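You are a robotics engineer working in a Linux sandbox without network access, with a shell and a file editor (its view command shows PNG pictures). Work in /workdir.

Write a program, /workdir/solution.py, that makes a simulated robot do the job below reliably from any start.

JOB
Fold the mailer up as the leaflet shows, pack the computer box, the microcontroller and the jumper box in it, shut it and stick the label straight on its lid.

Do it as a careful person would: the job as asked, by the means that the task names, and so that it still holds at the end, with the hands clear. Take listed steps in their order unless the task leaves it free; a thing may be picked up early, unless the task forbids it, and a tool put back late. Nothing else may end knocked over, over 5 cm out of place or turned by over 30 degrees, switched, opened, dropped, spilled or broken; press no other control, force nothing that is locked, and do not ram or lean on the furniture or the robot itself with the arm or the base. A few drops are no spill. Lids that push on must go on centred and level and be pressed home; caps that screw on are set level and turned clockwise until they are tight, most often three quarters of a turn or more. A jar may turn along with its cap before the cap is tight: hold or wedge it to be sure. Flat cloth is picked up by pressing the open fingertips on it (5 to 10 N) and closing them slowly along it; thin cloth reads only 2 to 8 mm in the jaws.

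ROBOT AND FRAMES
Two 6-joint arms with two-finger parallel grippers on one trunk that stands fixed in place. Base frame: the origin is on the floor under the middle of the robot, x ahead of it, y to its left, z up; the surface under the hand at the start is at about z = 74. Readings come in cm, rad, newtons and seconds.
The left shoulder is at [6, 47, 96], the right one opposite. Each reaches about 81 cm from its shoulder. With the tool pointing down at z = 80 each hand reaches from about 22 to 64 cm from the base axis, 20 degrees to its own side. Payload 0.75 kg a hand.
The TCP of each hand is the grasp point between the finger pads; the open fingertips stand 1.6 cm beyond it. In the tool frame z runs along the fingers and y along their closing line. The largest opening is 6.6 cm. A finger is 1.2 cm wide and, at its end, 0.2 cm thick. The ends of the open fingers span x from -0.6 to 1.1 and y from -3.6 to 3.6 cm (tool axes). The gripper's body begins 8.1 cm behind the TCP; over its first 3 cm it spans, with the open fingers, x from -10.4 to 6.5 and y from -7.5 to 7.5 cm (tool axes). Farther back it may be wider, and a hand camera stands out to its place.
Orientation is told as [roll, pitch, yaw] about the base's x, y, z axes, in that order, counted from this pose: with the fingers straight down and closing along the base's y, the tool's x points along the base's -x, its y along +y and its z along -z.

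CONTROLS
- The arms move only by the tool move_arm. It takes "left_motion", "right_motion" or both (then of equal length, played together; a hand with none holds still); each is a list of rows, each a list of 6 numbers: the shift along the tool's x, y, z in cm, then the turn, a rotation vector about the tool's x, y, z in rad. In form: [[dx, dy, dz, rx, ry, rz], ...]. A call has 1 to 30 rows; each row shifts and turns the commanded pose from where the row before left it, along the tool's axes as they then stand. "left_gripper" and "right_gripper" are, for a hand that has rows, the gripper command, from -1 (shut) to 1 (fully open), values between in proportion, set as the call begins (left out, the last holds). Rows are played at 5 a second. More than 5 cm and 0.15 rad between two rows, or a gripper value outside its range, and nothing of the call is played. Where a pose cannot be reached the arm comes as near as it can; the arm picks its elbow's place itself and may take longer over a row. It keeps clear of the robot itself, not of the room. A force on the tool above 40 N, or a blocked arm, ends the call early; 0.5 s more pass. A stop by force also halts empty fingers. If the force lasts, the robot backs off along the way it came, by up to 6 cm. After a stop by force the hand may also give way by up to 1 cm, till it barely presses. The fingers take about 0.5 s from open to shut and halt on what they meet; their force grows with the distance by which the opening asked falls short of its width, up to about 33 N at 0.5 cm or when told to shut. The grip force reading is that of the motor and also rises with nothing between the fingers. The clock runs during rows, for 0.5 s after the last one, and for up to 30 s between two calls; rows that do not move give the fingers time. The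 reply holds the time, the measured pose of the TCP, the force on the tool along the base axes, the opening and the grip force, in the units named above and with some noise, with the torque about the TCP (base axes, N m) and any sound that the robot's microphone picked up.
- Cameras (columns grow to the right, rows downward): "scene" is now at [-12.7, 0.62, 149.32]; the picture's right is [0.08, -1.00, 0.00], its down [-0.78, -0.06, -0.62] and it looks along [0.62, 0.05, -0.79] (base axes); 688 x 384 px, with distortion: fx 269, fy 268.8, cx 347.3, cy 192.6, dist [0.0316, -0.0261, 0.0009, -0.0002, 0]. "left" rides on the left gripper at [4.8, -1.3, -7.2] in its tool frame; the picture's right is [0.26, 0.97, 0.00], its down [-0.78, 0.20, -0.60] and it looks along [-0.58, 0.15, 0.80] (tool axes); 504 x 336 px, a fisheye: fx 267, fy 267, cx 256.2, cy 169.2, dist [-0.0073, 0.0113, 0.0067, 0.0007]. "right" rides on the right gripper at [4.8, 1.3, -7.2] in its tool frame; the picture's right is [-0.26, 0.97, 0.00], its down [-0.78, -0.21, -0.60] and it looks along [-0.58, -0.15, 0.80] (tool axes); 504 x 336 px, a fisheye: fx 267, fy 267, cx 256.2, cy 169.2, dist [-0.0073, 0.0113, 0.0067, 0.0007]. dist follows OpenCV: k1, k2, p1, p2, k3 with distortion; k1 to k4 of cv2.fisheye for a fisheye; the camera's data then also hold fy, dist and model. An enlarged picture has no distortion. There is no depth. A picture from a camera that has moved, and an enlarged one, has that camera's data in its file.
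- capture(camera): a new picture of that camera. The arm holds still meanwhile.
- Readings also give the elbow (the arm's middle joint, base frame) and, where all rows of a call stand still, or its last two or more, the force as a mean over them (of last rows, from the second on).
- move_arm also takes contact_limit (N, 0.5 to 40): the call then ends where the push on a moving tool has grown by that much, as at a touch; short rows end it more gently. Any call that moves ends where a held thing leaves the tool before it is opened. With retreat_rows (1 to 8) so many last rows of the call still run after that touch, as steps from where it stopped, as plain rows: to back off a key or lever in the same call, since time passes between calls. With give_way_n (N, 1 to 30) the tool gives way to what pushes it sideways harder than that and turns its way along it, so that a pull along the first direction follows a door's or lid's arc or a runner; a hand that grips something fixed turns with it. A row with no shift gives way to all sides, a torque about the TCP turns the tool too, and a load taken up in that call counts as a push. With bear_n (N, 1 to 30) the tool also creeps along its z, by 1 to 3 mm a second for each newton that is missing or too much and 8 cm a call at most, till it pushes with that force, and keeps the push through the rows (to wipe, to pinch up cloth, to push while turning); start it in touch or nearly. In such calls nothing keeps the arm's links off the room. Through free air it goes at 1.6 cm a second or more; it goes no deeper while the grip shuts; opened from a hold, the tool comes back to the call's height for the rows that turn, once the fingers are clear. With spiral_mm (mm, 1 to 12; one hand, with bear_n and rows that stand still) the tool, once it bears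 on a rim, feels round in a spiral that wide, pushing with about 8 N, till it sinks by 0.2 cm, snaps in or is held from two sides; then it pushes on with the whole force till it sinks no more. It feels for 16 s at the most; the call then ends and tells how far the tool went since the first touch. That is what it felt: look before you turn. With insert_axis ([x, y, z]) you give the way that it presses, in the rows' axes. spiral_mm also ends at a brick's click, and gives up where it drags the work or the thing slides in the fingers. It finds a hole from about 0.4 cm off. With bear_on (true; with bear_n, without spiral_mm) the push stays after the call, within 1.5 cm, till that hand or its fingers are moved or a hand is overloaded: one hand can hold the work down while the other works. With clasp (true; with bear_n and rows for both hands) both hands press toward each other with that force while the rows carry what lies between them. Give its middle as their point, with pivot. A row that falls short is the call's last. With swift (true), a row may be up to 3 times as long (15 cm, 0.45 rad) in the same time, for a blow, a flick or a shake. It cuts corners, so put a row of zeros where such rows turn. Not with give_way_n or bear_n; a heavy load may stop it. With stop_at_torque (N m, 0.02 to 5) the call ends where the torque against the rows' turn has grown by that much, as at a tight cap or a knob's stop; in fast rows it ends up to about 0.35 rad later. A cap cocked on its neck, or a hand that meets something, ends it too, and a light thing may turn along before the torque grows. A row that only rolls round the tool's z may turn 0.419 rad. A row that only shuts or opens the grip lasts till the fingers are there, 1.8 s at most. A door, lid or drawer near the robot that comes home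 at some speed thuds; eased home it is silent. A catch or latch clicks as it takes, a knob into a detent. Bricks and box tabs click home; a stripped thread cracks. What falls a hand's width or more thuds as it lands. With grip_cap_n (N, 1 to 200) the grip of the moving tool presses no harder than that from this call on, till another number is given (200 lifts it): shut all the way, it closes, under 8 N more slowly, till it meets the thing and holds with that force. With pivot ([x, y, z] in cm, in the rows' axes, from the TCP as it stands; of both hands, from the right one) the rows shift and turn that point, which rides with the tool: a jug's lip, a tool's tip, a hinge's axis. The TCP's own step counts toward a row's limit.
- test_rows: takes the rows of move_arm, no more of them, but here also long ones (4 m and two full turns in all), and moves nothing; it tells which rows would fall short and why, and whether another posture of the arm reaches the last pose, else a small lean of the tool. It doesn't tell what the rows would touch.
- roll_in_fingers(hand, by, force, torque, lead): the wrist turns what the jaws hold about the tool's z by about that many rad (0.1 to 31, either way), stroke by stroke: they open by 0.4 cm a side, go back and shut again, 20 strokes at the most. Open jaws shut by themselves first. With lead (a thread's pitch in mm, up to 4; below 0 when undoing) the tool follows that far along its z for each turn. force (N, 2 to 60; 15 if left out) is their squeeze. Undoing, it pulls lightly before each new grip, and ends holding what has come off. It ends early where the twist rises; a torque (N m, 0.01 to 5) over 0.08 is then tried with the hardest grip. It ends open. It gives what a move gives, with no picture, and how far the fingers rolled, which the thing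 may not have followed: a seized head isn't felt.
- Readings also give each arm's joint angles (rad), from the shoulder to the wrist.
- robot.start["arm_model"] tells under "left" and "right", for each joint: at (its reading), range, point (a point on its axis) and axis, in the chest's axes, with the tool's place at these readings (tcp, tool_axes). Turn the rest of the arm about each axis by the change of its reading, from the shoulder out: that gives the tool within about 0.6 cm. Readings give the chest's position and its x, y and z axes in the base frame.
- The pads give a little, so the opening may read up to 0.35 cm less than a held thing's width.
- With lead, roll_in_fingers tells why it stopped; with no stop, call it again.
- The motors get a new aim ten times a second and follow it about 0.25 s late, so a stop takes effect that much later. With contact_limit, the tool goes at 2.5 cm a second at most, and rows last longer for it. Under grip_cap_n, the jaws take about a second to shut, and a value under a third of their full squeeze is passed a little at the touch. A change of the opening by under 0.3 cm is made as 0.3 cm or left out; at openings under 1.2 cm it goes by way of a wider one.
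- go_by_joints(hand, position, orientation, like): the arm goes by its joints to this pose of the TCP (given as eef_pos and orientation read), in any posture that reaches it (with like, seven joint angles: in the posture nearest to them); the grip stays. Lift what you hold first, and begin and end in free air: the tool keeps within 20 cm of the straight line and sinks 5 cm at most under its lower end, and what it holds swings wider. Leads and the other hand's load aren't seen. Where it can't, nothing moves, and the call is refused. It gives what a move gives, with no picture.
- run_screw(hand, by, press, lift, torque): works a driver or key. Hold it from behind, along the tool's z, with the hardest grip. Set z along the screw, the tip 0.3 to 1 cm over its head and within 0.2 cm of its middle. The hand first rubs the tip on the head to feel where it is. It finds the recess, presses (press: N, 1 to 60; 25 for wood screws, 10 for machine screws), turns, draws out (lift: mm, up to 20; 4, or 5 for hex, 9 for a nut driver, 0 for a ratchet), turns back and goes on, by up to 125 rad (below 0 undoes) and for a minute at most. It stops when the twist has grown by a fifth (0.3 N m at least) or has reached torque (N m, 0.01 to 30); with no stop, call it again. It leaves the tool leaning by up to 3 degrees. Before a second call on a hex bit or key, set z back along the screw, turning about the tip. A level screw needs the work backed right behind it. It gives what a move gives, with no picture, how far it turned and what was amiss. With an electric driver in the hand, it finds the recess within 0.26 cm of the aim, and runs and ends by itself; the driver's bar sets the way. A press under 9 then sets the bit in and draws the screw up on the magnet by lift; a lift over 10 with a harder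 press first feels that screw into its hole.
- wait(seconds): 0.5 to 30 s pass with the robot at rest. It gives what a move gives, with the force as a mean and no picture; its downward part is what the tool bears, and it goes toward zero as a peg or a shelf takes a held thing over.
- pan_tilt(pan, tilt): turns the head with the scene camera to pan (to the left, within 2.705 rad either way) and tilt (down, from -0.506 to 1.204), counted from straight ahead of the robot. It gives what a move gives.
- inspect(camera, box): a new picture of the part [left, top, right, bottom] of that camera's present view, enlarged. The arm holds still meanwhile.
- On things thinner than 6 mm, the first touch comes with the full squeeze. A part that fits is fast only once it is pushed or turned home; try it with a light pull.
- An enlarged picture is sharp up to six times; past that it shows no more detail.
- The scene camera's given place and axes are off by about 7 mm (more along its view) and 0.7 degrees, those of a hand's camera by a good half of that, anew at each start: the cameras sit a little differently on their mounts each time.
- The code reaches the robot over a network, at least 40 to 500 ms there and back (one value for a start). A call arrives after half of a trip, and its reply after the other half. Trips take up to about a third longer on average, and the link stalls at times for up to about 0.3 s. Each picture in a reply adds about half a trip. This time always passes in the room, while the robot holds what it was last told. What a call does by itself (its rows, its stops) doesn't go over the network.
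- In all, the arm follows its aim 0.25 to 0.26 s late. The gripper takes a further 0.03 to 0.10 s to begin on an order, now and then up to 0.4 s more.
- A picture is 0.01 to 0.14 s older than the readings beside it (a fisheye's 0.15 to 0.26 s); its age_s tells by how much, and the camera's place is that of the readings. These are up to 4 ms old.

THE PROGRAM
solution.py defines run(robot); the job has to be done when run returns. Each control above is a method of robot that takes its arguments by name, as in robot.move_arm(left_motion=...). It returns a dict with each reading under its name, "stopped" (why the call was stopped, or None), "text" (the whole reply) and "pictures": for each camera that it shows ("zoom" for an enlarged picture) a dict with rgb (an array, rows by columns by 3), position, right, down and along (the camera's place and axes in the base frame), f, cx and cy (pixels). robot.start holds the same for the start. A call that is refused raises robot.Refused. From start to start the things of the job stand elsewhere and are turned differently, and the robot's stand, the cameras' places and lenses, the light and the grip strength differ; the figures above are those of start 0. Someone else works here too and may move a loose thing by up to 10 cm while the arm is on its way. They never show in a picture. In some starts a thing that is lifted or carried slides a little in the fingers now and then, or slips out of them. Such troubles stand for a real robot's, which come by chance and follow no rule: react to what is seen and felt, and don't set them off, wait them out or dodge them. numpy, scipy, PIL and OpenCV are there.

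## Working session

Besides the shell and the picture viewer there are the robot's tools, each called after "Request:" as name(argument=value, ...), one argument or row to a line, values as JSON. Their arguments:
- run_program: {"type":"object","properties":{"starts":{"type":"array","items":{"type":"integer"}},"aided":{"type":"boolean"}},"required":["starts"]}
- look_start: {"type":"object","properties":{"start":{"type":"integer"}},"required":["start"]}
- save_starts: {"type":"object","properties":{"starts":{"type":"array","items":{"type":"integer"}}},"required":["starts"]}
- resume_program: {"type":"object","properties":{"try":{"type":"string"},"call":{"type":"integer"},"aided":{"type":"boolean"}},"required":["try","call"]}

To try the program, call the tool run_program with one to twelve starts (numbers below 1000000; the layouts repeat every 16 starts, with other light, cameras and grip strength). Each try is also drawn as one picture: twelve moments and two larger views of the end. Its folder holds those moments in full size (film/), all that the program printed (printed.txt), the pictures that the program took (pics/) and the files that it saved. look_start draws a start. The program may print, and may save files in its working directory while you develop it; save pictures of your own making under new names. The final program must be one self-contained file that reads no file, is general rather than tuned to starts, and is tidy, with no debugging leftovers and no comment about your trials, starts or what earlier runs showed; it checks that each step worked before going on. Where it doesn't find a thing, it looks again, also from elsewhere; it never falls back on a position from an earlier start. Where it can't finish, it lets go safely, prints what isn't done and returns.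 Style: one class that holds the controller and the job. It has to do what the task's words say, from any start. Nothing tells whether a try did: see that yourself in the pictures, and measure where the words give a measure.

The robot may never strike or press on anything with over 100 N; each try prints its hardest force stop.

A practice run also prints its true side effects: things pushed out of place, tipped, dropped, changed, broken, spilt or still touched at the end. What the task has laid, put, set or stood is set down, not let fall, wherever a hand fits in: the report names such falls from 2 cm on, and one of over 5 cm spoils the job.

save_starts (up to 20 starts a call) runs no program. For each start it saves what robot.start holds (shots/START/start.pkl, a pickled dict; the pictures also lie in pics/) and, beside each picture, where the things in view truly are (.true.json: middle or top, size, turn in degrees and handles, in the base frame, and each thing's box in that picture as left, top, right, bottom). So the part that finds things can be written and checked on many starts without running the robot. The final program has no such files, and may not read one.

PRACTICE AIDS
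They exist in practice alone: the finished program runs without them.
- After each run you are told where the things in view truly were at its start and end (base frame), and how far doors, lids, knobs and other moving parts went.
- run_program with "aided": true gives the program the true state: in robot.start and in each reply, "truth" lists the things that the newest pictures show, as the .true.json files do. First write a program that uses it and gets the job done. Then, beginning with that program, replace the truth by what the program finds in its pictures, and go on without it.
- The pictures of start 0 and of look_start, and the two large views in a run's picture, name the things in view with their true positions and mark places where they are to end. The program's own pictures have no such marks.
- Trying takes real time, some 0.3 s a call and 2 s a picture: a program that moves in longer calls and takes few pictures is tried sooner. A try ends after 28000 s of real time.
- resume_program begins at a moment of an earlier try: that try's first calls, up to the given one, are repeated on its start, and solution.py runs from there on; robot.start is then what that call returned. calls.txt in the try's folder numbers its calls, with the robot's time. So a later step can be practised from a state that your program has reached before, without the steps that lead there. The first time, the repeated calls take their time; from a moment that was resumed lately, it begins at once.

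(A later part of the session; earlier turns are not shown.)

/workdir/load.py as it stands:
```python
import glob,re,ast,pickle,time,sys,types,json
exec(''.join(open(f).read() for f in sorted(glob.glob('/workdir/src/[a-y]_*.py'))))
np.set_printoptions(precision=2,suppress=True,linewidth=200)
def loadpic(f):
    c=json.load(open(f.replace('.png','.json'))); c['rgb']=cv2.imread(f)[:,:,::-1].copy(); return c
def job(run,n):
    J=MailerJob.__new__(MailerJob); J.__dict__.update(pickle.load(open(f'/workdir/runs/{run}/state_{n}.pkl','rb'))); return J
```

```bash
cd /workdir; cat src/c_see.py src/d_survey.py; cat build.py lr.sh
```

```text
    # ---- pictures ----

    @staticmethod
    def camera(picture):
        return dict(rgb=picture['rgb'], position=vec(*picture['position']), fisheye=picture.get('model') == 'fisheye',
                    axes=np.c_[picture['right'], picture['down'], picture['along']], dist=list(picture.get('dist', [0] * 5)),
                    focus=vec(picture['f'], picture.get('fy', picture['f'])), centre=vec(picture['cx'], picture['cy']))

    def corrected(self, h, q, cam, offset, mount):
        """A hand's camera, moved from where it is read to where the joint offsets and its mount truly put it."""
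        (p, R, _, _), (p2, R2, _, _) = self.forward(h, q), self.forward(h, q + offset)
        cam = shifted(cam, np.r_[R @ mount[:3], R @ mount[3:]])
        return shifted(cam, np.r_[p2 - p, rotvec(R2 @ R.T)], p)

    def hand_view(self, h):
        cam = self.camera(self.call('capture', camera=NAME[h])['pictures'][NAME[h]])
        return self.corrected(h, self.joints(h) - self.offset[h], cam, self.offset[h], self.mount[h])

    def aim_head(self, pan, tilt):
        self.call('pan_tilt', pan=pan, tilt=tilt)
        self.scene = self.camera(self.call('capture', camera='scene')['pictures']['scene'])

    def scene_view(self, points):
        """An enlarged scene picture that holds all these points."""
        pixels, size = project(self.scene, points), vec(*self.scene['rgb'].shape[1::-1])
        half = size / 2 * np.clip((np.ptp(pixels, axis=0) / size).max(), 1 / 6, 1)
        middle = np.clip((pixels.min(0) + pixels.max(0)) / 2, half, size - half)
        box = [int(v) for v in np.r_[middle - half, middle + half]]
        return shifted(self.camera(self.call('inspect', camera='scene', box=box)['pictures']['zoom']), self.scene_error)

    @staticmethod
    def brownness(cam):
        """How much redder than blue each pixel is, and how bright."""
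        if 'brown' not in cam:
            rgb = cv2.GaussianBlur(cam['rgb'].astype(np.float32), (0, 0), 0.8)
            cam['light'] = rgb.sum(2)
            cam['brown'] = (rgb[..., 0] - rgb[..., 2]) / (cam['light'] + 30)
        return cam['brown'], cam['light']

    @staticmethod
    def outline_samples(step=0.6):
        """Points along the flat blank's outline and the outward normals there."""
        points, normals = [], []
        for a, b in zip(OUTLINE, OUTLINE[1:]):
            length, along = np.linalg.norm(b - a), unit(b - a + 1e-9)
            for d in np.linspace(0.4, length - 0.4, max(0, int((length - 0.4) / step))):
                points.append((*(a + along * d), CARD))
                normals.append((-along[1], along[0], 0))
        return np.array(points), np.array(normals)

    def match_outline(self, cam, place, reach):
        """Find where the card ends beside each point of the blank's outline: (points, pixels, pixel normals)."""
        brown, light = self.brownness(cam)
        points, normals = self.outline_samples()
        normals = normals @ about('z', place[2]).T
        points[((cam['position'] - self.to_world(points, place)) * normals).sum(1) > 0, 2] = 0
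        world = self.to_world(points, place)
        pixels = project(cam, world)
        across = (project(cam, world + 0.1 * np.cross(normals, [0, 0, 1])) - pixels)[:, ::-1] * [-1, 1]
        across /= np.linalg.norm(across, axis=1)[:, None] + 1e-9
        across *= np.sign(((project(cam, world + 0.1 * normals) - pixels) * across).sum(1))[:, None]
        steps = np.arange(-reach - 3, reach + 3.1, 0.5)
        line = pixels[:, None] + across[:, None] * steps[:, None]
        b, lit = sample(brown, line), sample(light, line) > 0.3 * np.percentile(light, 75)
        drop = (b[:, :-8] + b[:, 2:-6] - b[:, 6:-2] - b[:, 8:]) / 2 * lit[:, 8:] * lit[:, :-8]
        best = drop.argmax(1)
        good = (drop.max(1) > 0.04) & (best > 0) & (best < drop.shape[1] - 1)
        good &= (pixels > 4).all(1) & (pixels < vec(*brown.shape[::-1]) - 4).all(1)
        return points[good], (pixels + across * steps[best + 4][:, None])[good], across[good]

    def outline_misses(self, cam, place, matches):
        points, pixels, across = matches
        return ((project(cam, self.to_world(points, place)) - pixels) * across).sum(1)

    def search_blank(self, cam):
        """The flat blank's rough place, from its shape in a top view of the table."""
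        x, y = np.meshgrid(np.arange(0, 85, 0.5), np.arange(-55, 55, 0.5), indexing='ij')
        brown, light = (sample(image, project(cam, np.c_[x.ravel(), y.ravel(), np.full(x.size, TABLE)])).reshape(x.shape)
                        for image in self.brownness(cam))
        lit = light > 0.5 * np.percentile(light, 70)
        grey, card = np.percentile(brown[lit & (np.abs(y) < 30) & (x < 60)], [20, 80])
        vote = (np.clip(2 * (brown - grey) / (card - grey) - 1, -1, 1) * lit).astype(np.float32)
        best = (0, None)
        for yaw in range(-45, 46, 3):
            corners = OUTLINE @ about('z', yaw)[:2, :2].T * 2 + (48, 60)
            inside = cv2.fillPoly(np.zeros((116, 120), np.float32), [corners[:, ::-1].round().astype(np.int32)], 1)
            shape = 2 * inside - cv2.dilate(inside, np.ones((9, 9)))
            score = cv2.matchTemplate(vote, shape, cv2.TM_CCORR) / np.abs(shape).sum()
            i, j = np.unravel_index(score.argmax(), score.shape)
            if score[i, j] > best[0]:
                best = score[i, j], vec(x[i + 48, 0], y[0, j + 60], yaw)
        return best[1] if best[0] > 0.4 else None

    def fit_blank(self, cam, place):
        """The flat blank's exact place near a rough one, or None."""
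        for reach in (14, 7, 3, 3):
            matches = self.match_outline(cam, place, reach)
            if len(matches[0]) < 40:
                return None
            fit = least_squares(lambda p: self.outline_misses(cam, p, matches), place, loss='cauchy', f_scale=reach / 3)
            place = fit.x
        return place if (np.abs(fit.fun) < 2).sum() > 70 else None

    def fit_camera(self, cam):
        """Outline matches in a picture from a camera whose pose is known only to some degrees."""
        self.brownness(cam)
        turns = np.radians(np.mgrid[-9:10:3, -9:10:3, -9:10:3].reshape(3, -1).T)
        points, normals = self.outline_samples(1.5)
        inner, outer = (self.to_world(points + side * normals) for side in (-0.9, 0.9))

        def contrast(turn):
            moved = shifted(cam, np.r_[0, 0, 0, turn])
            a, b = project(moved, inner), project(moved, outer)
            lit = np.minimum(sample(cam['light'], a), sample(cam['light'], b)) > 0.3 * bright
            return (np.clip(sample(cam['brown'], a) - sample(cam['brown'], b), -0.1, 0.1) * lit).sum()

        bright, tries = np.percentile(cam['light'], 75), []
        for turn in sorted(turns, key=contrast)[-3:]:
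            change = np.r_[0, 0, 0, turn]
            for reach in (20, 10, 5, 3):
                matches = self.match_outline(shifted(cam, change), self.place, reach)
                fit = least_squares(lambda c: np.r_[self.outline_misses(shifted(cam, c), self.place, matches), c[:3] / 2, c[3:] * 7],
                                    change, loss='cauchy', f_scale=max(0.7, reach / 5), x_scale=[1, 1, 1, .03, .03, .03], max_nfev=8)
                change = fit.x
            tries.append(tuple(part[np.abs(fit.fun[:-6]) < 2] for part in matches))
        return max(tries, key=lambda matches: len(matches[0]))

    def solve_calibration(self, scene, shots):
        """Fit joint offsets, camera mounts and the blank's place to all pictures. Returns the share of points that fit."""
        spread = np.r_[[0.04] * 6, [0.3] * 3, [0.006] * 3]
        spread = np.r_[spread, spread, [0.5] * 3, [0.008] * 3, 3, 3, 5]
        start = np.r_[np.zeros(30), self.place]

        def cameras(z):
            arm = {LEFT: z[:12], RIGHT: z[12:24]}
            return [shifted(scene, z[24:30])] + [self.corrected(h, q, cam, arm[h][:6], arm[h][6:]) for h, q, cam in shots]

        def misses(z):
            parts = [self.outline_misses(cam, z[30:], found) for cam, found in zip(cameras(z), matches)]
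            return np.concatenate(parts + [2 * (z - start) / spread])

        matches = [self.match_outline(scene, self.place, 4)] + [self.fit_camera(cam) for _, _, cam in shots]
        z = least_squares(misses, start, loss='soft_l1', f_scale=3, x_scale=spread, max_nfev=12).x
        matches = [self.match_outline(cam, z[30:], 5) for cam in cameras(z)]
        fit = least_squares(misses, z, loss='soft_l1', x_scale=spread, max_nfev=8)
        z = fit.x
        for h, part in ((LEFT, z[:12]), (RIGHT, z[12:24])):
            self.goal[h] = self.goal[h][0] + part[:6] - self.offset[h], self.goal[h][1]
            self.offset[h], self.mount[h] = part[:6], part[6:]
        self.scene_error, self.place = z[24:30], z[30:]
        return min((np.abs(self.outline_misses(cam, self.place, found)) < 2.5).sum() / max(len(found[0]), 70)
                   for cam, found in zip(cameras(z), matches))

    # ---- getting to know the scene ----

    def blank_view(self, place):
        corners = [(x, y, 0) for x in (-14, 31) for y in (-25, 25)]
        return self.scene_view(self.to_world(corners, place))

    def find_blank(self):
        """The flat blank's place and an enlarged picture of it."""
        for pan, tilt in ((0, 0.9), (0.25, 0.8), (-0.25, 1.0)):
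            self.aim_head(pan, tilt)
            rough = self.search_blank(shifted(self.scene, self.scene_error))
            if rough is not None:
                view = self.blank_view(rough)
                place = self.fit_blank(view, rough)
                if place is not None:
                    return place, view
        raise Setback('the flat mailer was not found')

    def calibrate(self):
        """Look at the flat blank from several postures and work out where hands and cameras truly are."""
        views = [((0, 13, 14), 0, 0, 0), ((0, 18, 12), -95, 45, -90), ((2, 18, 12), -95, 45, 0), ((4, 14, 14), -90, 15, 90),
                 ((2, 15, 13), -60, 25, 0), ((2, 15, 14), -15, 30, 0)]
        for _ in range(3):
            for h in NAME:
                self.jump(h, vec(30, 30 * h, 100), DOWN)
            self.scene_error = np.zeros(6)
            self.place, scene = self.find_blank()
            middle, shots = vec(max(self.place[0], 32), np.clip(self.place[1], -8, 8), TABLE), []
            for point, azimuth, tilt, roll in views:
                axes = {h: lean(azimuth * h, tilt, roll * h) for h in NAME}
                targets = {h: self.posture(h, middle + vec(1, h, 1) * point - axes[h] @ TIP, axes[h]) for h in NAME}
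                targets = {h: q for h, q in targets.items() if q is not None}
                self.swing(targets, rest=1)
                for h in targets:
                    picture = self.call('capture', camera=NAME[h])['pictures'][NAME[h]]
                    shots.append((h, self.joints(h) - self.offset[h], self.camera(picture)))
            if self.solve_calibration(scene, shots) > 0.7:
                return
        raise Setback('the hands could not be calibrated on the blank')
import sys,glob,base64,zlib
src=''.join(open(f).read() for f in sorted(glob.glob('src/[a-y]_*.py')))
if sys.argv[1:2]==['final']:
    open('solution.py','w').write(src+open('src/z_run.py').read()); sys.exit()
st='None'
if len(sys.argv)>2:
    b=base64.b64encode(zlib.compress(open(f'runs/{sys.argv[1]}/state_{sys.argv[2]}.pkl','rb').read())).decode()
    st=f'pickle.loads(__import__("zlib").decompress(__import__("base64").b64decode("{b}")))'
s=src+open('dev.py').read()+'\nSTATE='+st+'\n'+open('exp.py').read()
compile(s,'solution.py','exec'); open('solution.py','w').write(s)
#!/bin/bash
# show log of the newest run, montage of its own pictures
d=$(ls -d /workdir/runs/* | sort -V | tail -1); echo $d; cat $d/log.txt | cut -c1-330; tail -5 $d/printed.txt | cut -c1-300
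fs=$(ls $d/pics/*.png | grep -v '/000_' | grep -E "${1:-zoom}" | tail -${3:-12})
[ -n "$fs" ] && python3 /workdir/mont.py /workdir/tmp/b.png ${2:-3} ${4:-0.7} $fs
```

```bash
cd /workdir; cat dev.py; cat exp.py; cat chk.py; cat t4.py
```

```text
import pickle, json, builtins
np.set_printoptions(precision=2, suppress=True, linewidth=200)
_LOG=open('log.txt','a')
def print(*a):
    _LOG.write(' '.join(str(x) for x in a)+'\n'); _LOG.flush()
class Dev(MailerJob):
    def __init__(s,robot,state=None):
        s.n=0; s.T={}; s.x={}
        if state is None: super().__init__(robot)
        else:
            s.__dict__.update(state); s.robot=robot; s.reading={**state['reading'],**robot.start}
        s.take(s.reading)
    def take(s,o):
        t=o.get('truth')
        if t:
            for a in (t['things'] if isinstance(t,dict) else t): s.T[a['name']]=dict(a,n=s.n)
    def call(s,control,**k):
        o=super().call(control,**k); s.n+=1; s.take(o)
        if control=='move_arm':
            odd=[l for l in o['text'].split('\n') if not l.startswith(('time_s','left_','right_','chest','head','left joints allow','right joints allow','truth','stops so far'))]
            if odd: print('   NOTE',s.n,odd)
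        return o
    def mark(s,tag=''):
        d={k:v for k,v in s.__dict__.items() if k!='robot'}
        d['reading']={k:v for k,v in s.reading.items() if k not in('pictures','truth')}
        if d['scene']: d['scene']={k:(np.zeros_like(v) if k=='rgb' else v) for k,v in d['scene'].items() if k not in('brown','light')}
        pickle.dump(d,open(f'state_{s.n}.pkl','wb')); print(f'== mark {s.n} {tag} t={s.reading["time_s"]}')
    def show(s,tag='',hands=(1,-1),by=TIP):
        t=f'[{s.n}] {tag} t={s.reading["time_s"]}'
        for h in hands:
            p,R=s.pose(h); t+=f' | {NAME[h][0]} tip{s.tip(h,by)} d{(p-s.forward(h,s.goal[h][0])[0]).round(2)} F{s.force(h).round(0)} w{s.width(h)}'
        if s.reading.get('stopped'): t+=' STOP '+str(s.reading['stopped'])
        print(t)
    def angles(s,tag=''):
        m=s.T.get('mailer')
        if m: print(f'   [{s.n}] {tag} mailer',m['centre'],m['yaw']+90,m.get('tilt'),{k[7:].replace('left ','L').replace('right ','R').replace(' wall',''):v['now'] for k,v in s.T.items() if 'now' in v and v['n']>=s.n and abs(v['now'])>0.6})
    def look(s,p=(3,0,3),r=12,tag=''):
        v=s.scene_view(s.to_world(np.array(p)+np.array([(r,r,0),(-r,-r,0),(r,-r,0),(-r,r,0)])*[0.55,1,1])); s.angles(tag); return v
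def goto(c,h,w,grip=None,**k):
    q=c.posture(h,w[0],w[1]); c.swing({h:q},grip=None if grip is None else {h:grip},**k)
def touch(c,h,x,y,R,by=TIP,z=0,F=5):
    c.move({h:[c.way((x,y,z+1),R,by=by),c.way((x,y,z-0.1),R,by=by),c.way((x,y,z-0.2),R,(0,0,-F),by)]},speed=5,rest=1)
    t=c.tip(h,by); print('   touch',h,t,c.force(h)); return t
UP=vec(0,0,1)
def pin(c,h,x,y,F=18,tilt=25):
    R=lean(90*-h,tilt,0)
    goto(c,h,c.way((x,y,4),R),grip=6.6)
    c.move({h:[c.way((x,y,1.2),R),c.way((x,y,0.45),R,-3*UP)]},speed=5,rest=1)
    c.lean_on({h:-F*UP}); c.show('pinned',(h,))
def prise(c,h,E,L,tilt=12,F=6,top=40,gap=0.9):
    n=vec(0,h,0); E=vec(*E,0); up=UP; by=vec(0.35,3.45*h,1.5); R=lean(-90*h,tilt,-90*h)
    goto(c,h,c.way(E+(gap+1)*n+3*up,R,by=by),grip=6.6)
    c.move({h:[c.way(E+gap*n+0.5*up,R,by=by),c.way(E+gap*n,R,(0,0,-4),by)]},speed=4,rest=1)
    z=c.tip(h,by)[2]
    W=lambda d,a,F=0,Fz=0: c.way(E-L*n+(L+d)*(cosd(a)*n+sind(a)*up)+z*up,R,-F*(cosd(a)*n+sind(a)*up)-Fz*up,by)
    c.move({h:[W(0,0,F,f) for f in (6,5,4,3,2,1,0)]+[W(0,t,F) for t in np.linspace(0,top,11)[1:]]},speed=3,rest=1)
    print('prised',z,c.tip(h,by),c.force(h)); c.look((E[0],12*h,2),12)
    c.move({h:[W(2,top)]},speed=6,rest=1); c.look((E[0],12*h,2),12)
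    return z
def truth_place(c,p=(3,0,3),r=20,tag=''):
    c.look(p,r,tag); m=c.T['mailer']; c.place=vec(*m['centre'][:2],m['yaw']+90)
def Rw(f,h,psi,e,a): return about('y',-f*psi)@about('x',h*e)@about('z',-f*h*a)@lean(-90*h,90,-90*h)
def wallpt(f,w,r,y,d=0.15): return vec(f*(5.67+r*cosd(w)+d*sind(w)),y,0.15+r*sind(w)-d*cosd(w))
def prise2(c,h,x,edge,L,top=55,F=6):
    n=vec(0,h,0); E=vec(x,edge*h,0); by=vec(0.35,3.45*h,1.5); R=lean(-90*h,14,-90*h)
    c.move({h:[c.way(E+0.8*n+0.5*UP,R,by=by),c.way(E+0.8*n,R,(0,0,-3),by)]},speed=5,rest=1)
    z=c.tip(h,by)[2]; c.show('land',(h,),by)
    W=lambda d,a,F=0,Fz=0: c.way(E-L*n+(L+d)*(cosd(a)*n+sind(a)*UP)+z*UP,R,-F*(cosd(a)*n+sind(a)*UP)-Fz*UP,by)
    c.move({h:[W(0,0,F,f) for f in (4,3,2.5,2,1.5,1,1)]},speed=4); c.show('edge',(h,),by)
    c.move({h:[W(0,t,F) for t in np.linspace(0,top,17)]},speed=5); c.show('top',(h,),by)
    c.move({h:[W(0,top),W(2,top)]},speed=10)
    return z
def drag(c,target,F=5):
    W=lambda h,z,f=0: c.way((0,7*h,z),lean(-90*h,30,0),(0,0,-f))
    c.swing({h:c.posture(h,*W(h,4)[:2]) for h in NAME},grip={1:3,-1:3})
    c.move({h:[W(h,1.2),W(h,0.5,3),W(h,0.5,F)] for h in NAME},speed=5,rest=1); c.show('press')
    a=c.place.copy(); ways={1:[],-1:[]}
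    for t in np.linspace(0,1,6)[1:]:
        c.place=a+(vec(*target)-a)*t
        for h in NAME: ways[h].append(W(h,0.5,F))
    c.move(ways,speed=4,rest=2); c.show('dragged')
    c.move({h:W(h,4) for h in NAME}); truth_place(c,tag='drag')
def pin2(c,h,x,y,F=16,tilt=25,width=5):
    R=lean(90*-h,tilt,0)
    goto(c,h,c.way((x,y,4),R),grip=width)
    c.move({h:[c.way((x,y,1.2),R),c.way((x,y,0.35+0.5*sind(tilt)),R,-3*UP)]},speed=5,rest=1)
    c.lean_on({h:-F*UP}); c.show('pinned',(h,))
KEYS={1:[(0,0,42,0),(60,25,15,15),(90,50,0,30),(115,70,-15,30),(140,90,-25,30)],-1:[(0,0,45,-13),(60,35,30,15),(90,55,15,35),(140,65,0,42)]}
def RW(f,h,w):
    K=np.array(KEYS[f],float); return Rw(f,h,*[np.interp(w,K[:,0],K[:,i]) for i in (1,2,3)])
def keyed(K,w):
    K=np.array(K,float); return [np.interp(w,K[:,0],K[:,i]) for i in range(1,K.shape[1])]
def stage1(c,f,h,top=78,hook=None):
    by=vec(0.35,3.45*h,1.5)
    for _ in range(3):
        goto(c,h,c.way((f*8.3,15.2*h,3),lean(-90*h,14,-90*h),by=by),grip=6.6)
        z=prise2(c,h,f*8.3,13.65,5.15,F=7); truth_place(c,tag='prised')
        if c.T['mailer %s %s ear'%(NAME[h],'back' if f>0 else 'front')]['now']>14: break
    K={1:[(0,48,0),(30,42,10),(55,34,20),(80,26,26)],-1:[(0,48,-15),(30,48,5),(55,36,28),(80,24,40)]}[f]
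    R=Rw(f,h,0,*keyed(K,0)); B=lambda wd: vec(0.35,h*wd/2,1.5)
    W=lambda y,zz,wd=4.4: c.way((f*10.1,y*h,z+zz),R,by=B(wd))
    c.move({h:[W(15.2,3.5)]},speed=12,grip={h:4.4})
    c.move({h:[W(14.6,0.75),W(12,0.75),W(9.9,0.8)]},speed=5); c.show('in',(h,),B(4.4))
    c.move({h:[W(9.7,1.0,2.2)]},speed=4,grip={h:2.2})
    def A(w,wd=0,F=1):
        e,a=keyed(K,w)
        return c.way(folded(('ear',f,h),(f*10.1,9.9*h,0.15),{('wall',f):w,('ear',f,h):e})+z*UP,Rw(f,h,w,e,a),F*np.interp(w,[0,20,80],[0,2,3.5])*vec(-f*sind(w),0,cosd(w)),B(wd))
    c.move({h:[A(0)]},speed=2,rest=2,grip={h:0},grip_cap_n=14); c.show('pinch',(h,),B(0)); c.look((3*f,0,4),20)
    c.move({h:[A(w) for w in np.linspace(0,top,9)[1:]]},speed=4,rest=1); c.show('top',(h,),B(0)); c.look((3*f,0,4),20)
    if hook: return hook(A)
    c.move({h:[A(w,0,0) for w in (65,52,40)]},speed=6)
    c.move({h:[A(40,0,0)]},grip={h:3},rest=1,grip_cap_n=200)
    p,R,_,_=A(40,0,0); c.move({h:[(p-6*R[:,2],R,vec(0,0,0),TIP)]},speed=10); truth_place(c,tag='done')
    return z
def stage2(c,f,h,z=0,top=138):
    by=vec(0.35,3.45*h,1.5)
    K={1:[(26,25,28,12),(60,35,18,18),(90,50,0,30),(115,70,-12,28),(140,85,-18,28)],-1:[(26,15,32,0),(60,40,22,20),(90,55,10,38),(140,62,0,42)]}[f]
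    def A(w,y=7.2,F=1):
        return c.way(wallpt(f,w,4.9,y*h,0.3)+z*UP,Rw(f,h,*keyed(K,w)),F*np.interp(w,[40,80,140],[0,3.5,6])*vec(-f*sind(w),0,cosd(w)),by)
    goto(c,h,c.way(wallpt(f,26,4.9,16.5*h)+3*UP,Rw(f,h,*keyed(K,26)),by=by),grip=6.6)
    c.move({h:[A(26,15),A(26)]},speed=6); c.show('in',(h,),by); c.look((0,0,4),20)
    for ws in ((35,45,55,65),(75,85,95),(105,115,127,top)):
        c.move({h:[A(w) for w in ws]},speed=4,rest=1); c.show(f'w{ws[-1]}',(h,),by); c.look((0,0,4),20)
    c.call('wait',seconds=10); c.look((0,0,4),20)
    c.move({h:[A(w,F=0) for w in (125,110,95,80,62)]+[A(62,16,0)]},speed=7); truth_place(c,tag='done')
def pin3(c,h,pt,R,width,F=16):
    goto(c,h,c.way((*pt,9),R),grip=width)
    low=0.35+0.5*np.hypot(R[0,2],R[1,2])
    c.move({h:[c.way((*pt,1.5),R)]},speed=12)
    c.move({h:[c.way((*pt,low),R,-3*UP)]},speed=4,rest=1)
    c.lean_on({h:-F*UP}); c.show('pinned',(h,))
def unpin(c,h,z=9):
    p,R=c.pose(h); c.lean_on({h:0*UP}); c.move({h:[(p+z*UP,R,vec(0,0,0),TIP)]},speed=15)
S2K={1:[(22,22,34,10),(60,35,18,18),(90,50,0,30),(115,70,-12,28),(140,85,-18,28)],-1:[(24,15,36,0),(60,40,22,20),(90,55,10,38),(140,62,0,42)]}
def wall(c,f,h,top=138,hold=20):
    by=vec(0.35,3.45*h,1.5); K=S2K[f]
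    def hook(A):
        c.move({h:[A(w,0,0) for w in (65,52,40,32)]},speed=7)
        c.move({h:[A(30,2.2,0)]},grip={h:2.2},rest=1,grip_cap_n=200)
        def B(w,y=7.2,F=1):
            return c.way(wallpt(f,w,4.9,y*h,0.3),Rw(f,h,*keyed(K,w)),F*np.interp(w,[40,80,140],[0,3.5,6])*vec(-f*sind(w),0,cosd(w)),by)
        c.move({h:[B(22,10)]},grip={h:6.6},speed=4); c.show('open',(h,),by); c.look((0,0,4),20)
        c.move({h:[B(22)]},speed=6); c.show('in',(h,),by); c.look((0,0,4),20)
        for ws in ((35,45,55,65),(75,85,95),(105,115,127,top)):
            c.move({h:[B(w) for w in ws]},speed=5,rest=1); c.show(f'w{ws[-1]}',(h,-h),by); c.look((0,0,4),20)
        c.call('wait',seconds=hold); c.look((0,0,4),20)
        c.move({h:[B(w,F=0) for w in (125,110,95,80,62)]+[B(62,16,0)]},speed=8); truth_place(c,tag='done')
    stage1(c,f,h,hook=hook)
def scoop(c,f,h,F=6):
    by=vec(0.35,3.45*h,1.5); n=vec(0,h,0); E=vec(f*8.6,13.65*h,0); L=5.15; Rt=lambda t: lean(-90*h,t,-90*h)
    goto(c,h,c.way((f*8.6,15.2*h,3),Rt(14),by=by),grip=6.6)
    c.move({h:[c.way(E+0.8*n+0.5*UP,Rt(14),by=by),c.way(E+0.8*n,Rt(14),(0,0,-3),by)]},speed=5,rest=1)
    z=c.tip(h,by)[2]
    W=lambda a,F=0,Fz=0,t=14: c.way(E-L*n+L*(cosd(a)*n+sind(a)*UP)+z*UP,Rt(t),-F*(cosd(a)*n+sind(a)*UP)-Fz*UP,by)
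    c.move({h:[W(0,F,g) for g in (4,3,2.5,2,1.5,1,1)]},speed=4); c.show('edge',(h,),by)
    c.move({h:[W(a,F,0,np.interp(a,[8,30],[14,42])) for a in np.linspace(0,30,11)]},speed=5); c.show('top',(h,),by); c.look((3*f,0,4),20)
    return z
def wall2(c,f,h,top=138,hold=20):
    K={1:[(0,48,0),(30,42,10),(55,30,20),(75,12,28),(86,-5,32),(103,-5,33)],-1:[(0,48,-15),(30,48,5),(55,34,28),(75,14,42),(86,-4,47),(103,-5,48)]}[f]
    R=Rw(f,h,0,*keyed(K,0)); B=lambda wd: vec(0.35,h*wd/2,1.5)
    def A(w,wd=0,F=1,y=9.9):
        e,a=keyed(K,w); Ft=np.interp(w,[0,20,80,105,140],[0,2,3.8,5,6.5]); Fr=np.interp(w,[60,90,105,115],[0,6,6,3])
        return c.way(folded(('ear',f,h),(f*10.1,y*h,0.15-0.15*(wd>0)),{('wall',f):w,('ear',f,h):max(e,0)})+z*UP,Rw(f,h,min(w,102),e,a),F*(Ft*vec(-f*sind(w),0,cosd(w))-Fr*vec(f*cosd(w),0,sind(w))),B(wd))
    for _ in range(3):
        z=scoop(c,f,h)
        W=lambda y,zz,wd=4.4: c.way((f*10.1,y*h,z+zz),R,by=B(wd))
        c.move({h:[W(11.5,1.4,6.6),W(9.9,0.9,6.6)]},speed=5); c.show('in',(h,),B(6.6)); c.look((3*f,0,4),20)
        c.move({h:[W(9.9,0.9,4.4)]},speed=6,grip={h:4.4})
        c.move({h:[W(9.7,1.0,2.2)]},speed=6,grip={h:2.2})
        c.move({h:[A(0)]},speed=2,rest=2,grip={h:0},grip_cap_n=22); c.show('pinch',(h,),B(0))
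        if c.width(h)>0.1: break
    for ws in ((10,20,30,40,50,60,70),(76,82,88),(93,98,103)):
        c.move({h:[A(w) for w in ws]},speed=4,rest=1); c.show(f'w{ws[-1]}',(h,),B(0)); c.look((0,0,4),20)
    c.mark()
    for ws,wd in (((108,114),1.2),((120,126),2.3),((132,top),3.4)):
        c.move({h:[A(w,wd,y=9.3) for w in ws]},speed=4,rest=1,grip={h:wd},grip_cap_n=200); c.show(f'w{ws[-1]}',(h,-h),B(wd)); c.look((0,0,4),20)
    c.call('wait',seconds=hold); c.look((0,0,4),20)
    c.move({h:[A(w,3.4,0) for w in (125,110,95,80,68)]},speed=8); c.look((0,0,4),20)
    p,R,_,_=A(68,3.4,0); c.move({h:[(p-7*R[:,2],R,vec(0,0,0),TIP)]},speed=10); truth_place(c,tag='done')
def prise3(c,h,x,edge,L,top=55,F=10,tilt=14,n_=17,sp=5):
    n=vec(0,h,0); E=vec(x,edge*h,0); by=vec(0.35,3.45*h,1.5); R=lean(-90*h,tilt,-90*h)
    goto(c,h,c.way(E+1.2*n+3*UP,R,by=by),grip=6.6)
    c.move({h:[c.way(E+0.8*n+0.5*UP,R,by=by),c.way(E+0.8*n,R,(0,0,-3),by)]},speed=5,rest=1)
    z=c.tip(h,by)[2]
    W=lambda d,a,F=0,Fz=0: c.way(E-L*n+(L+d)*(cosd(a)*n+sind(a)*UP)+z*UP,R,-F*(cosd(a)*n+sind(a)*UP)-Fz*UP,by)
    c.move({h:[W(0,0,g,f) for g,f in zip((4,6,8,F,F,F),(3,2.5,2,2,2,2))]},speed=4); a=c.tip(h,by),c.force(h)
    c.move({h:[W(0,t,F*np.interp(t,[30,top],[1,0.6])) for t in np.linspace(0,top,n_)]},speed=sp); print('   edge',*a,'top',c.tip(h,by),c.force(h))
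    c.move({h:[W(0,top),W(2,top)]},speed=10)
    return z
def lift_ear(c,f,h):
    R=lean(90*h,25,90*h); x=8 if f>0 else -6
    goto(c,-h,c.way((x,-3*h,4),R),grip=0.5)
    c.move({-h:[c.way((x,-3*h,1.2),R),c.way((x,-3*h,0.4),R,-3*UP)]},speed=5,rest=1)
    c.lean_on({-h:vec(0,3*h,-17)})
    z=prise3(c,h,8.3 if f>0 else -7.6,13.65,5.15,F=10,tilt=8); unpin(c,-h,5); return z
def wall3(c,f,h,z,top=140,hold=20):
    K={1:[(0,48,0),(30,42,10),(55,30,20),(75,10,28),(88,-8,30),(112,-25,30),(140,-28,30)],-1:[(0,48,-15),(30,48,5),(55,34,28),(75,14,42),(88,-4,45),(100,-8,45),(124,-24,42),(140,-28,40)]}[f]
    R=Rw(f,h,0,*keyed(K,0)); B=lambda wd: vec(0.35,h*wd/2,1.5)
    def A(w,wd=0,F=1,y=9.9):
        e,a=keyed(K,w); Ft=np.interp(w,[0,20,80,105,140],[0,2,3.8,5,6.5]); Fr=np.interp(w,[60,90,105,125],[0,4,4,2])
        return c.way(folded(('ear',f,h),(f*10.3,y*h,0.15),{('wall',f):w,('ear',f,h):e})+z*UP,Rw(f,h,w,e,a),F*(Ft*vec(-f*sind(w),0,cosd(w))-Fr*vec(f*cosd(w),0,sind(w))),B(wd))
    W=lambda y,zz,wd=4.4: c.way((f*10.1,y*h,z+zz),R,by=B(wd))
    if f>0:
        c.move({h:c.way((8,17*h,14),lean(-90*h,8,-90*h))}); c.jump(h,*W(17,13)[:2],bend=-1); c.show('flipped',(h,)); print(c.joints(h))
    c.move({h:[W(15.2,3.5)]},speed=12,grip={h:4.4})
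    c.move({h:[W(14.6,0.75),W(12,0.75),W(9.9,0.8)]},speed=5); c.show('in',(h,),B(4.4))
    c.move({h:[W(9.7,1.0,2.2)]},speed=4,grip={h:2.2})
    c.move({h:[A(0)]},speed=2,rest=2,grip={h:0},grip_cap_n=25); c.show('pinch',(h,),B(0)); c.look((0,0,4),20)
    for ws in ((10,20,30,42,55,65,75),(82,88,100),(112,124),(132,top)):
        c.move({h:[A(w) for w in ws]},speed=4,rest=1); c.show(f'w{ws[-1]}',(h,-h),B(0)); c.look((0,0,4),20)
    c.call('wait',seconds=hold); c.look((0,0,4),20)
    c.move({h:[A(w,0,g) for w,g in ((124,0.6),(112,0.4),(100,0.2),(88,0),(82,0))]},speed=8)
    c.move({h:[A(82,0,0)]},grip={h:3},rest=1,grip_cap_n=200)
    p,R,_,_=A(82,0,0); c.move({h:[(p-7*R[:,2],R,vec(0,0,0),TIP)]},speed=10); truth_place(c,tag='done')
def floor_pin(c,h,F=14):
    R=lean(-90*h,0,180); pt=(-2,4.4*h)
    goto(c,h,c.way((*pt,9),R),grip=0)
    c.move({h:[c.way((*pt,1.5),R)]},speed=12)
    c.move({h:[c.way((*pt,0.3),R,-3*UP)]},speed=4,rest=1)
    c.lean_on({h:-F*UP}); c.show('pinned',(h,))
def push_ear(c,f,h,w,top=132,hold=10):
    R=lean(-90*h,52,-90*h)
    def A(e,F=1,d=3.7,off=0.3):
        P=lambda o: folded(('ear',f,h),(f*(5.67+3.3),(8.5+d)*h,-o),{('wall',f):w,('ear',f,h):e})
        return c.way(P(off),R,F*np.interp(e,[0,60,130],[0,1.2,2])*(P(0)-P(1)))
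    c.move({h:[A(0,0,8,1.3),A(0,0,3.7,1.3)]},speed=12,grip={h:0})
    c.move({h:[A(e) for e in np.linspace(0,top,10)]},speed=6,rest=1); c.show('ear',(h,)); c.look((0,0,4),16)
    if hold: c.call('wait',seconds=hold)
    c.move({h:[A(e,0) for e in (110,85,60)]+[A(60,0,8,1)]},speed=10); c.look((0,0,4),16)
def SIDE(h,o,t): return {('outer',h):o,('top',h):t/2,('inner',h):t/2}
def raise_side(c,h,z=0,x=0):
    wd=3.6; by=vec(0.35,h*(wd/2+0.15),1.5); R=lean(-90*h,45,-90*h)
    def A(o,t,s,F=1.5,off=0.1):
        P=lambda k: folded(('inner',h),(x,h*(15.83+s),-k),SIDE(h,o,t))
        return c.way(P(off),R,F*(P(0)-P(1)),by)
    c.move({h:[c.way((x,24*h,4),R,by=by)]},grip={h:wd})
    c.move({h:[c.way((x,23.2*h,0.75+z),R,by=by),c.way((x,20.6*h,0.8+z),R,by=by)]},speed=5); c.show('under',(h,),by); c.look((0,10*h,4),16)
    for ks in (((5,40,4.2),(20,45,3.8),(45,45,3.6)),((70,50,3.5),(86,62,3.5)),((88,80,3.5),(88,98,3.6))):
        c.move({h:[A(*k) for k in ks]},speed=5,rest=1); c.show(str(ks[-1]),(h,),by); c.look((0,10*h,4),16)
    c.mark('raised')
    c.move({h:[A(88,70,3.5,0),A(70,45,3.5,0),A(45,35,3.5,0,0.6),A(45,35,3.5,0,3)]},speed=8); c.look((0,10*h,4),16)
def roll_side(c,h,x=0):
    def A(t,r,s,tw,F=2.5,o=90,squeeze=0):
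        a=folded(('outer',h),(x,h*(8.83+r),0),SIDE(h,o,t)); b=folded(('inner',h),(x,h*(15.83+s),0),SIDE(h,o,t))
        tilt=np.degrees(np.arctan2(b[2]-a[2],h*(a[1]-b[1]))); wd=np.linalg.norm(a-b)
        R=lean(-90*h,tilt,-90*h)@about('y',tw)
        return c.way((a+b)/2,R,vec(0,-F*h,0),vec(0.35,0,1.5)),wd-squeeze
    w,wd=A(60,4.3,2.8,0)
    sh=lambda v: (w[0]+c.to_world(vec(*v))-c.to_world(vec(0,0,0)),w[1],vec(0,0,0),w[3])
    c.move({h:[sh((0,9*h,0))]},grip={h:wd})
    c.move({h:[sh((0,6*h,-0.3)),sh((0,3*h,0.5)),w]},speed=5,rest=1); c.show('60',(h,)); c.look((0,8*h,4),14)
    for k in ((85,4.2,2.8,-3),(110,4.1,2.7,-10),(130,4.2,2.5,-17),(150,4.3,2.3,-23),(168,4.4,2.1,-25),(180,4.4,2.0,-25)):
        w,wd=A(*k); c.move({h:[w]},speed=4,rest=1,grip={h:wd}); c.show(str(k[0]),(h,)); c.look((0,8*h,4),14)
    c.move({h:[w]},rest=3,grip={h:0}); c.show('shut',(h,)); c.look((0,8*h,4),14); c.mark('squeezed')
    return A
def run(robot):
    c=Dev(robot,STATE); h=1
    print((lean(-90,0,-90)@about('y',-25))[:,2])
    c.move({h:c.way((-6,19*h,8),lean(-90*h,52,-90*h))})
    unpin(c,-h); floor_pin(c,-h); truth_place(c)
    push_ear(c,-1,h,78); c.move({h:c.way((3,19*h,5),lean(-90*h,52,-90*h))}); push_ear(c,1,h,75); truth_place(c); c.mark('ears')
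    z=prise3(c,h,0,21.95,6.5,top=80,F=10,tilt=8,n_=22); c.look((0,10,4),16); c.mark('prised')
    raise_side(c,h,z)
    A=roll_side(c,h)
    w,_=A(180,4.4,2,-25,0); c.move({h:[w]},grip={h:4},rest=3); c.look((0,8*h,4),14)
# offline clearance checker (dev only)
from load import *
def polypts(poly,step=0.4):
    P=np.array(poly,float); lo,hi=P.min(0),P.max(0)
    G=np.mgrid[lo[0]:hi[0]:step*2,lo[1]:hi[1]:step*2].reshape(2,-1).T
    G=[g for g in G if cv2.pointPolygonTest(P.astype(np.float32),tuple(map(float,g)),False)>0]
    for a,b in zip(P,np.roll(P,-1,0)): G+=list(np.linspace(a,b,int(np.linalg.norm(b-a)/step)+2))
    return np.c_[np.array(G),np.full(len(G),0.15)]
PTS={k:polypts(v[3]) for k,v in PANELS.items()}
def boxd(X,lo,hi):
    d=np.maximum(lo-X,X-hi); return np.linalg.norm(np.maximum(d,0),axis=1)+np.minimum(d.max(1),0)
def parts(h,w):
    P={'rail':((-3.2,-7.6,-10),(2,7.6,-7.7)),'cam':((2,-1.3*h-1.4,-9.6),(6.4,-1.3*h+1.4,-7.3)),'d405':((-10.4,-2.6,-14),(-4,2.6,-10)),'body':((-4,-2.6,-22),(2.5,2.6,-10))}
    return P
def fingerbox(z,w,s):
    t=np.clip((1.6-z)/6.9,0,1); x0=-0.15-2.65*t; x1=0.9+1.9*t; a=w/2+0.45*t; b=w/2+0.25+2.75*t
    return (x0,x1,a,b) if s>0 else (x0,x1,-b,-a)
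def handsdf(X,h,w):
    out={k:boxd(X,np.array(a),np.array(b)) for k,(a,b) in parts(h,w).items()}
    for s in (1,-1):
        x0,x1,y0,y1=fingerbox(X[:,2],w,s); n=len(X)
        out['f%+d'%s]=boxd(X,np.c_[x0,y0,np.full(n,-7.7)],np.c_[x1,y1,np.full(n,1.6)])*0.93
    return out
def handpts(h,w):
    out={}
    for k,(a,b) in parts(h,w).items():
        out[k]=np.array(np.meshgrid(*[np.linspace(a[i],b[i],int((b[i]-a[i])/1.5)+2) for i in range(3)])).reshape(3,-1).T
    for s in (1,-1):
        L=[]
        for z in np.linspace(1.6,-7.7,12):
            x0,x1,y0,y1=fingerbox(z,w,s); L+=[(x,y,z) for x in (x0,(x0+x1)/2,x1) for y in (y0,y1)]
        out['f%+d'%s]=np.array(L)
    return out
J=job('024_start3',23); J.offset={h:np.zeros(6) for h in NAME}
def clear(hands,angles,place=(33.7,0,0),lim=1.2,skip=(),boxes={},bend=1):
    """hands: {h:(point,R,by,width)} in mailer frame -> string of near misses"""
    J.place=vec(*place); out=[]; W={}
    for h,(pt,R,by,w) in hands.items():
        p=vec(*pt)-R@by; hp={k:v@R.T+p for k,v in handpts(h,w).items()}; W[h]=(p,R,w,hp); near=[]
        for k in PANELS:
            X=(folded(k,PTS[k],angles)-p)@R
            for part,d in handsdf(X,h,w).items():
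                if d.min()-0.15<lim and k not in skip: near.append((d.min()-0.15,f'{part}/{k}'))
        for part,X in hp.items():
            if X[:,2].min()<lim+1 and part[0]!='f': near.append((X[:,2].min(),f'{part}/table'))
            d=boxd(J.to_world(X),vec(-50,-60,77.2),vec(17.8,60,83.2)).min()
            if d<lim+0.5: near.append((d,f'{part}/DECK'))
            for n,(lo,hi) in boxes.items():
                d=boxd(X,vec(*lo),vec(*hi)).min()
                if d<lim: near.append((d,f'{part}/{n}'))
        wp=J.way(pt,R,by=by); q=J.posture(h,wp[0],wp[1],bend)
        if q is None: near.append((-9,'UNREACHABLE'))
        else:
            pl=J.forward(h,q)[2]; arm=np.linspace(pl[2],pl[4],12)
            d=boxd(arm,vec(-50,-60,77.2),vec(17.8,60,83.2)).min()-3.5
            if d<lim: near.append((d,'arm/DECK'))
            if abs(q[4])<0.2: near.append((0,'SINGULAR'))
        out.append(NAME[h][0]+('' if q is None else '[%.1f %.1f %.1f]'%tuple(q[3:]))+' '+' '.join(f'{n}:{d:.1f}' for d,n in sorted(near)).replace("'",'').replace(', ',','))
    if len(W)==2:
        p,R,w,_=W[1]; d=min((v.min(),a+'/'+b) for b,X in W[-1][3].items() for a,v in handsdf((X-p)@R,1,w).items())
        out.append('hands %.1f %s'%d)
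    return ' | '.join(out)
def wallpt(f,w,r,y,d=0.15): return vec(f*(5.67+r*cosd(w)+d*sind(w)),y,0.15+r*sind(w)-d*cosd(w))
from chk import *
h=1; place=(34.5,0,0)
base={('wall',1):76,('wall',-1):78,'lid':-8}
for nm,pin in (('A',((-2,-4.4,0.3),lean(90,0,180),TIP,0)),('B',((-1.5,-4,0.3),lean(60,8,180),TIP,0)),('C',((-1.5,-4,0.3),lean(90,8,0),TIP,0))):
  print(nm,clear({-1:pin},{('wall',1):88,('wall',-1):88,('outer',-1):90,('top',-1):90,('inner',-1):90,'lid':-8,('ear',1,-1):90,('ear',-1,-1):90},place,skip=('base',),lim=2))
pin=((-2,-4.4,0.3),lean(90,0,180),TIP,0)
for f in (1,-1):
  for e in (-10,45,90,132):
    A={**base,('ear',f,h):e,('ear',-f,h):0 if f>0 else 72}
    pt=folded(('ear',f,h),(f*(5.67+3.2),12.3*h,-0.3),A)
    print(f,e,clear({h:(pt,lean(-90*h,52,-90*h),TIP,0),-h:pin},A,place,skip=('base',('ear',f,h)),lim=1.5))
base.update({('ear',f,k):88 for f in (1,-1) for k in (1,-1)})
S=lambda o,t: {**base,('outer',h):o,('top',h):t/2,('inner',h):t/2}
for o,t,s in ((0,45,4.2),(45,45,3.5),(88,65,3.5),(89,110,3.8)):
    pt=folded(('inner',h),(0.5,h*(15.83+s),-0.1),S(o,t))
    print('raise',o,t,clear({h:(pt,lean(-90*h,45,-90*h),vec(0.35,3.45*h,1.5),6.6),-h:pin},S(o,t),place,skip=('base',),lim=1.5))
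for t,r in ((60,4.3),(90,4.1),(120,3.7),(150,3.3),(180,3.0)):
    a=folded(('outer',h),(0.5,h*(8.83+r),0),S(90,t)); b=folded(('inner',h),(0.5,h*(15.83+3.3),0),S(90,t))
    tilt=np.degrees(np.arctan2(b[2]-a[2],h*(a[1]-b[1]))); wd=np.linalg.norm(a-b)
    print('roll',t,tilt.round(),wd.round(1),clear({h:((a+b)/2,lean(-90*h,tilt,-90*h),vec(0.35,0,1.5),wd),-h:pin},S(90,t),place,skip=('base',),lim=1.5))
```

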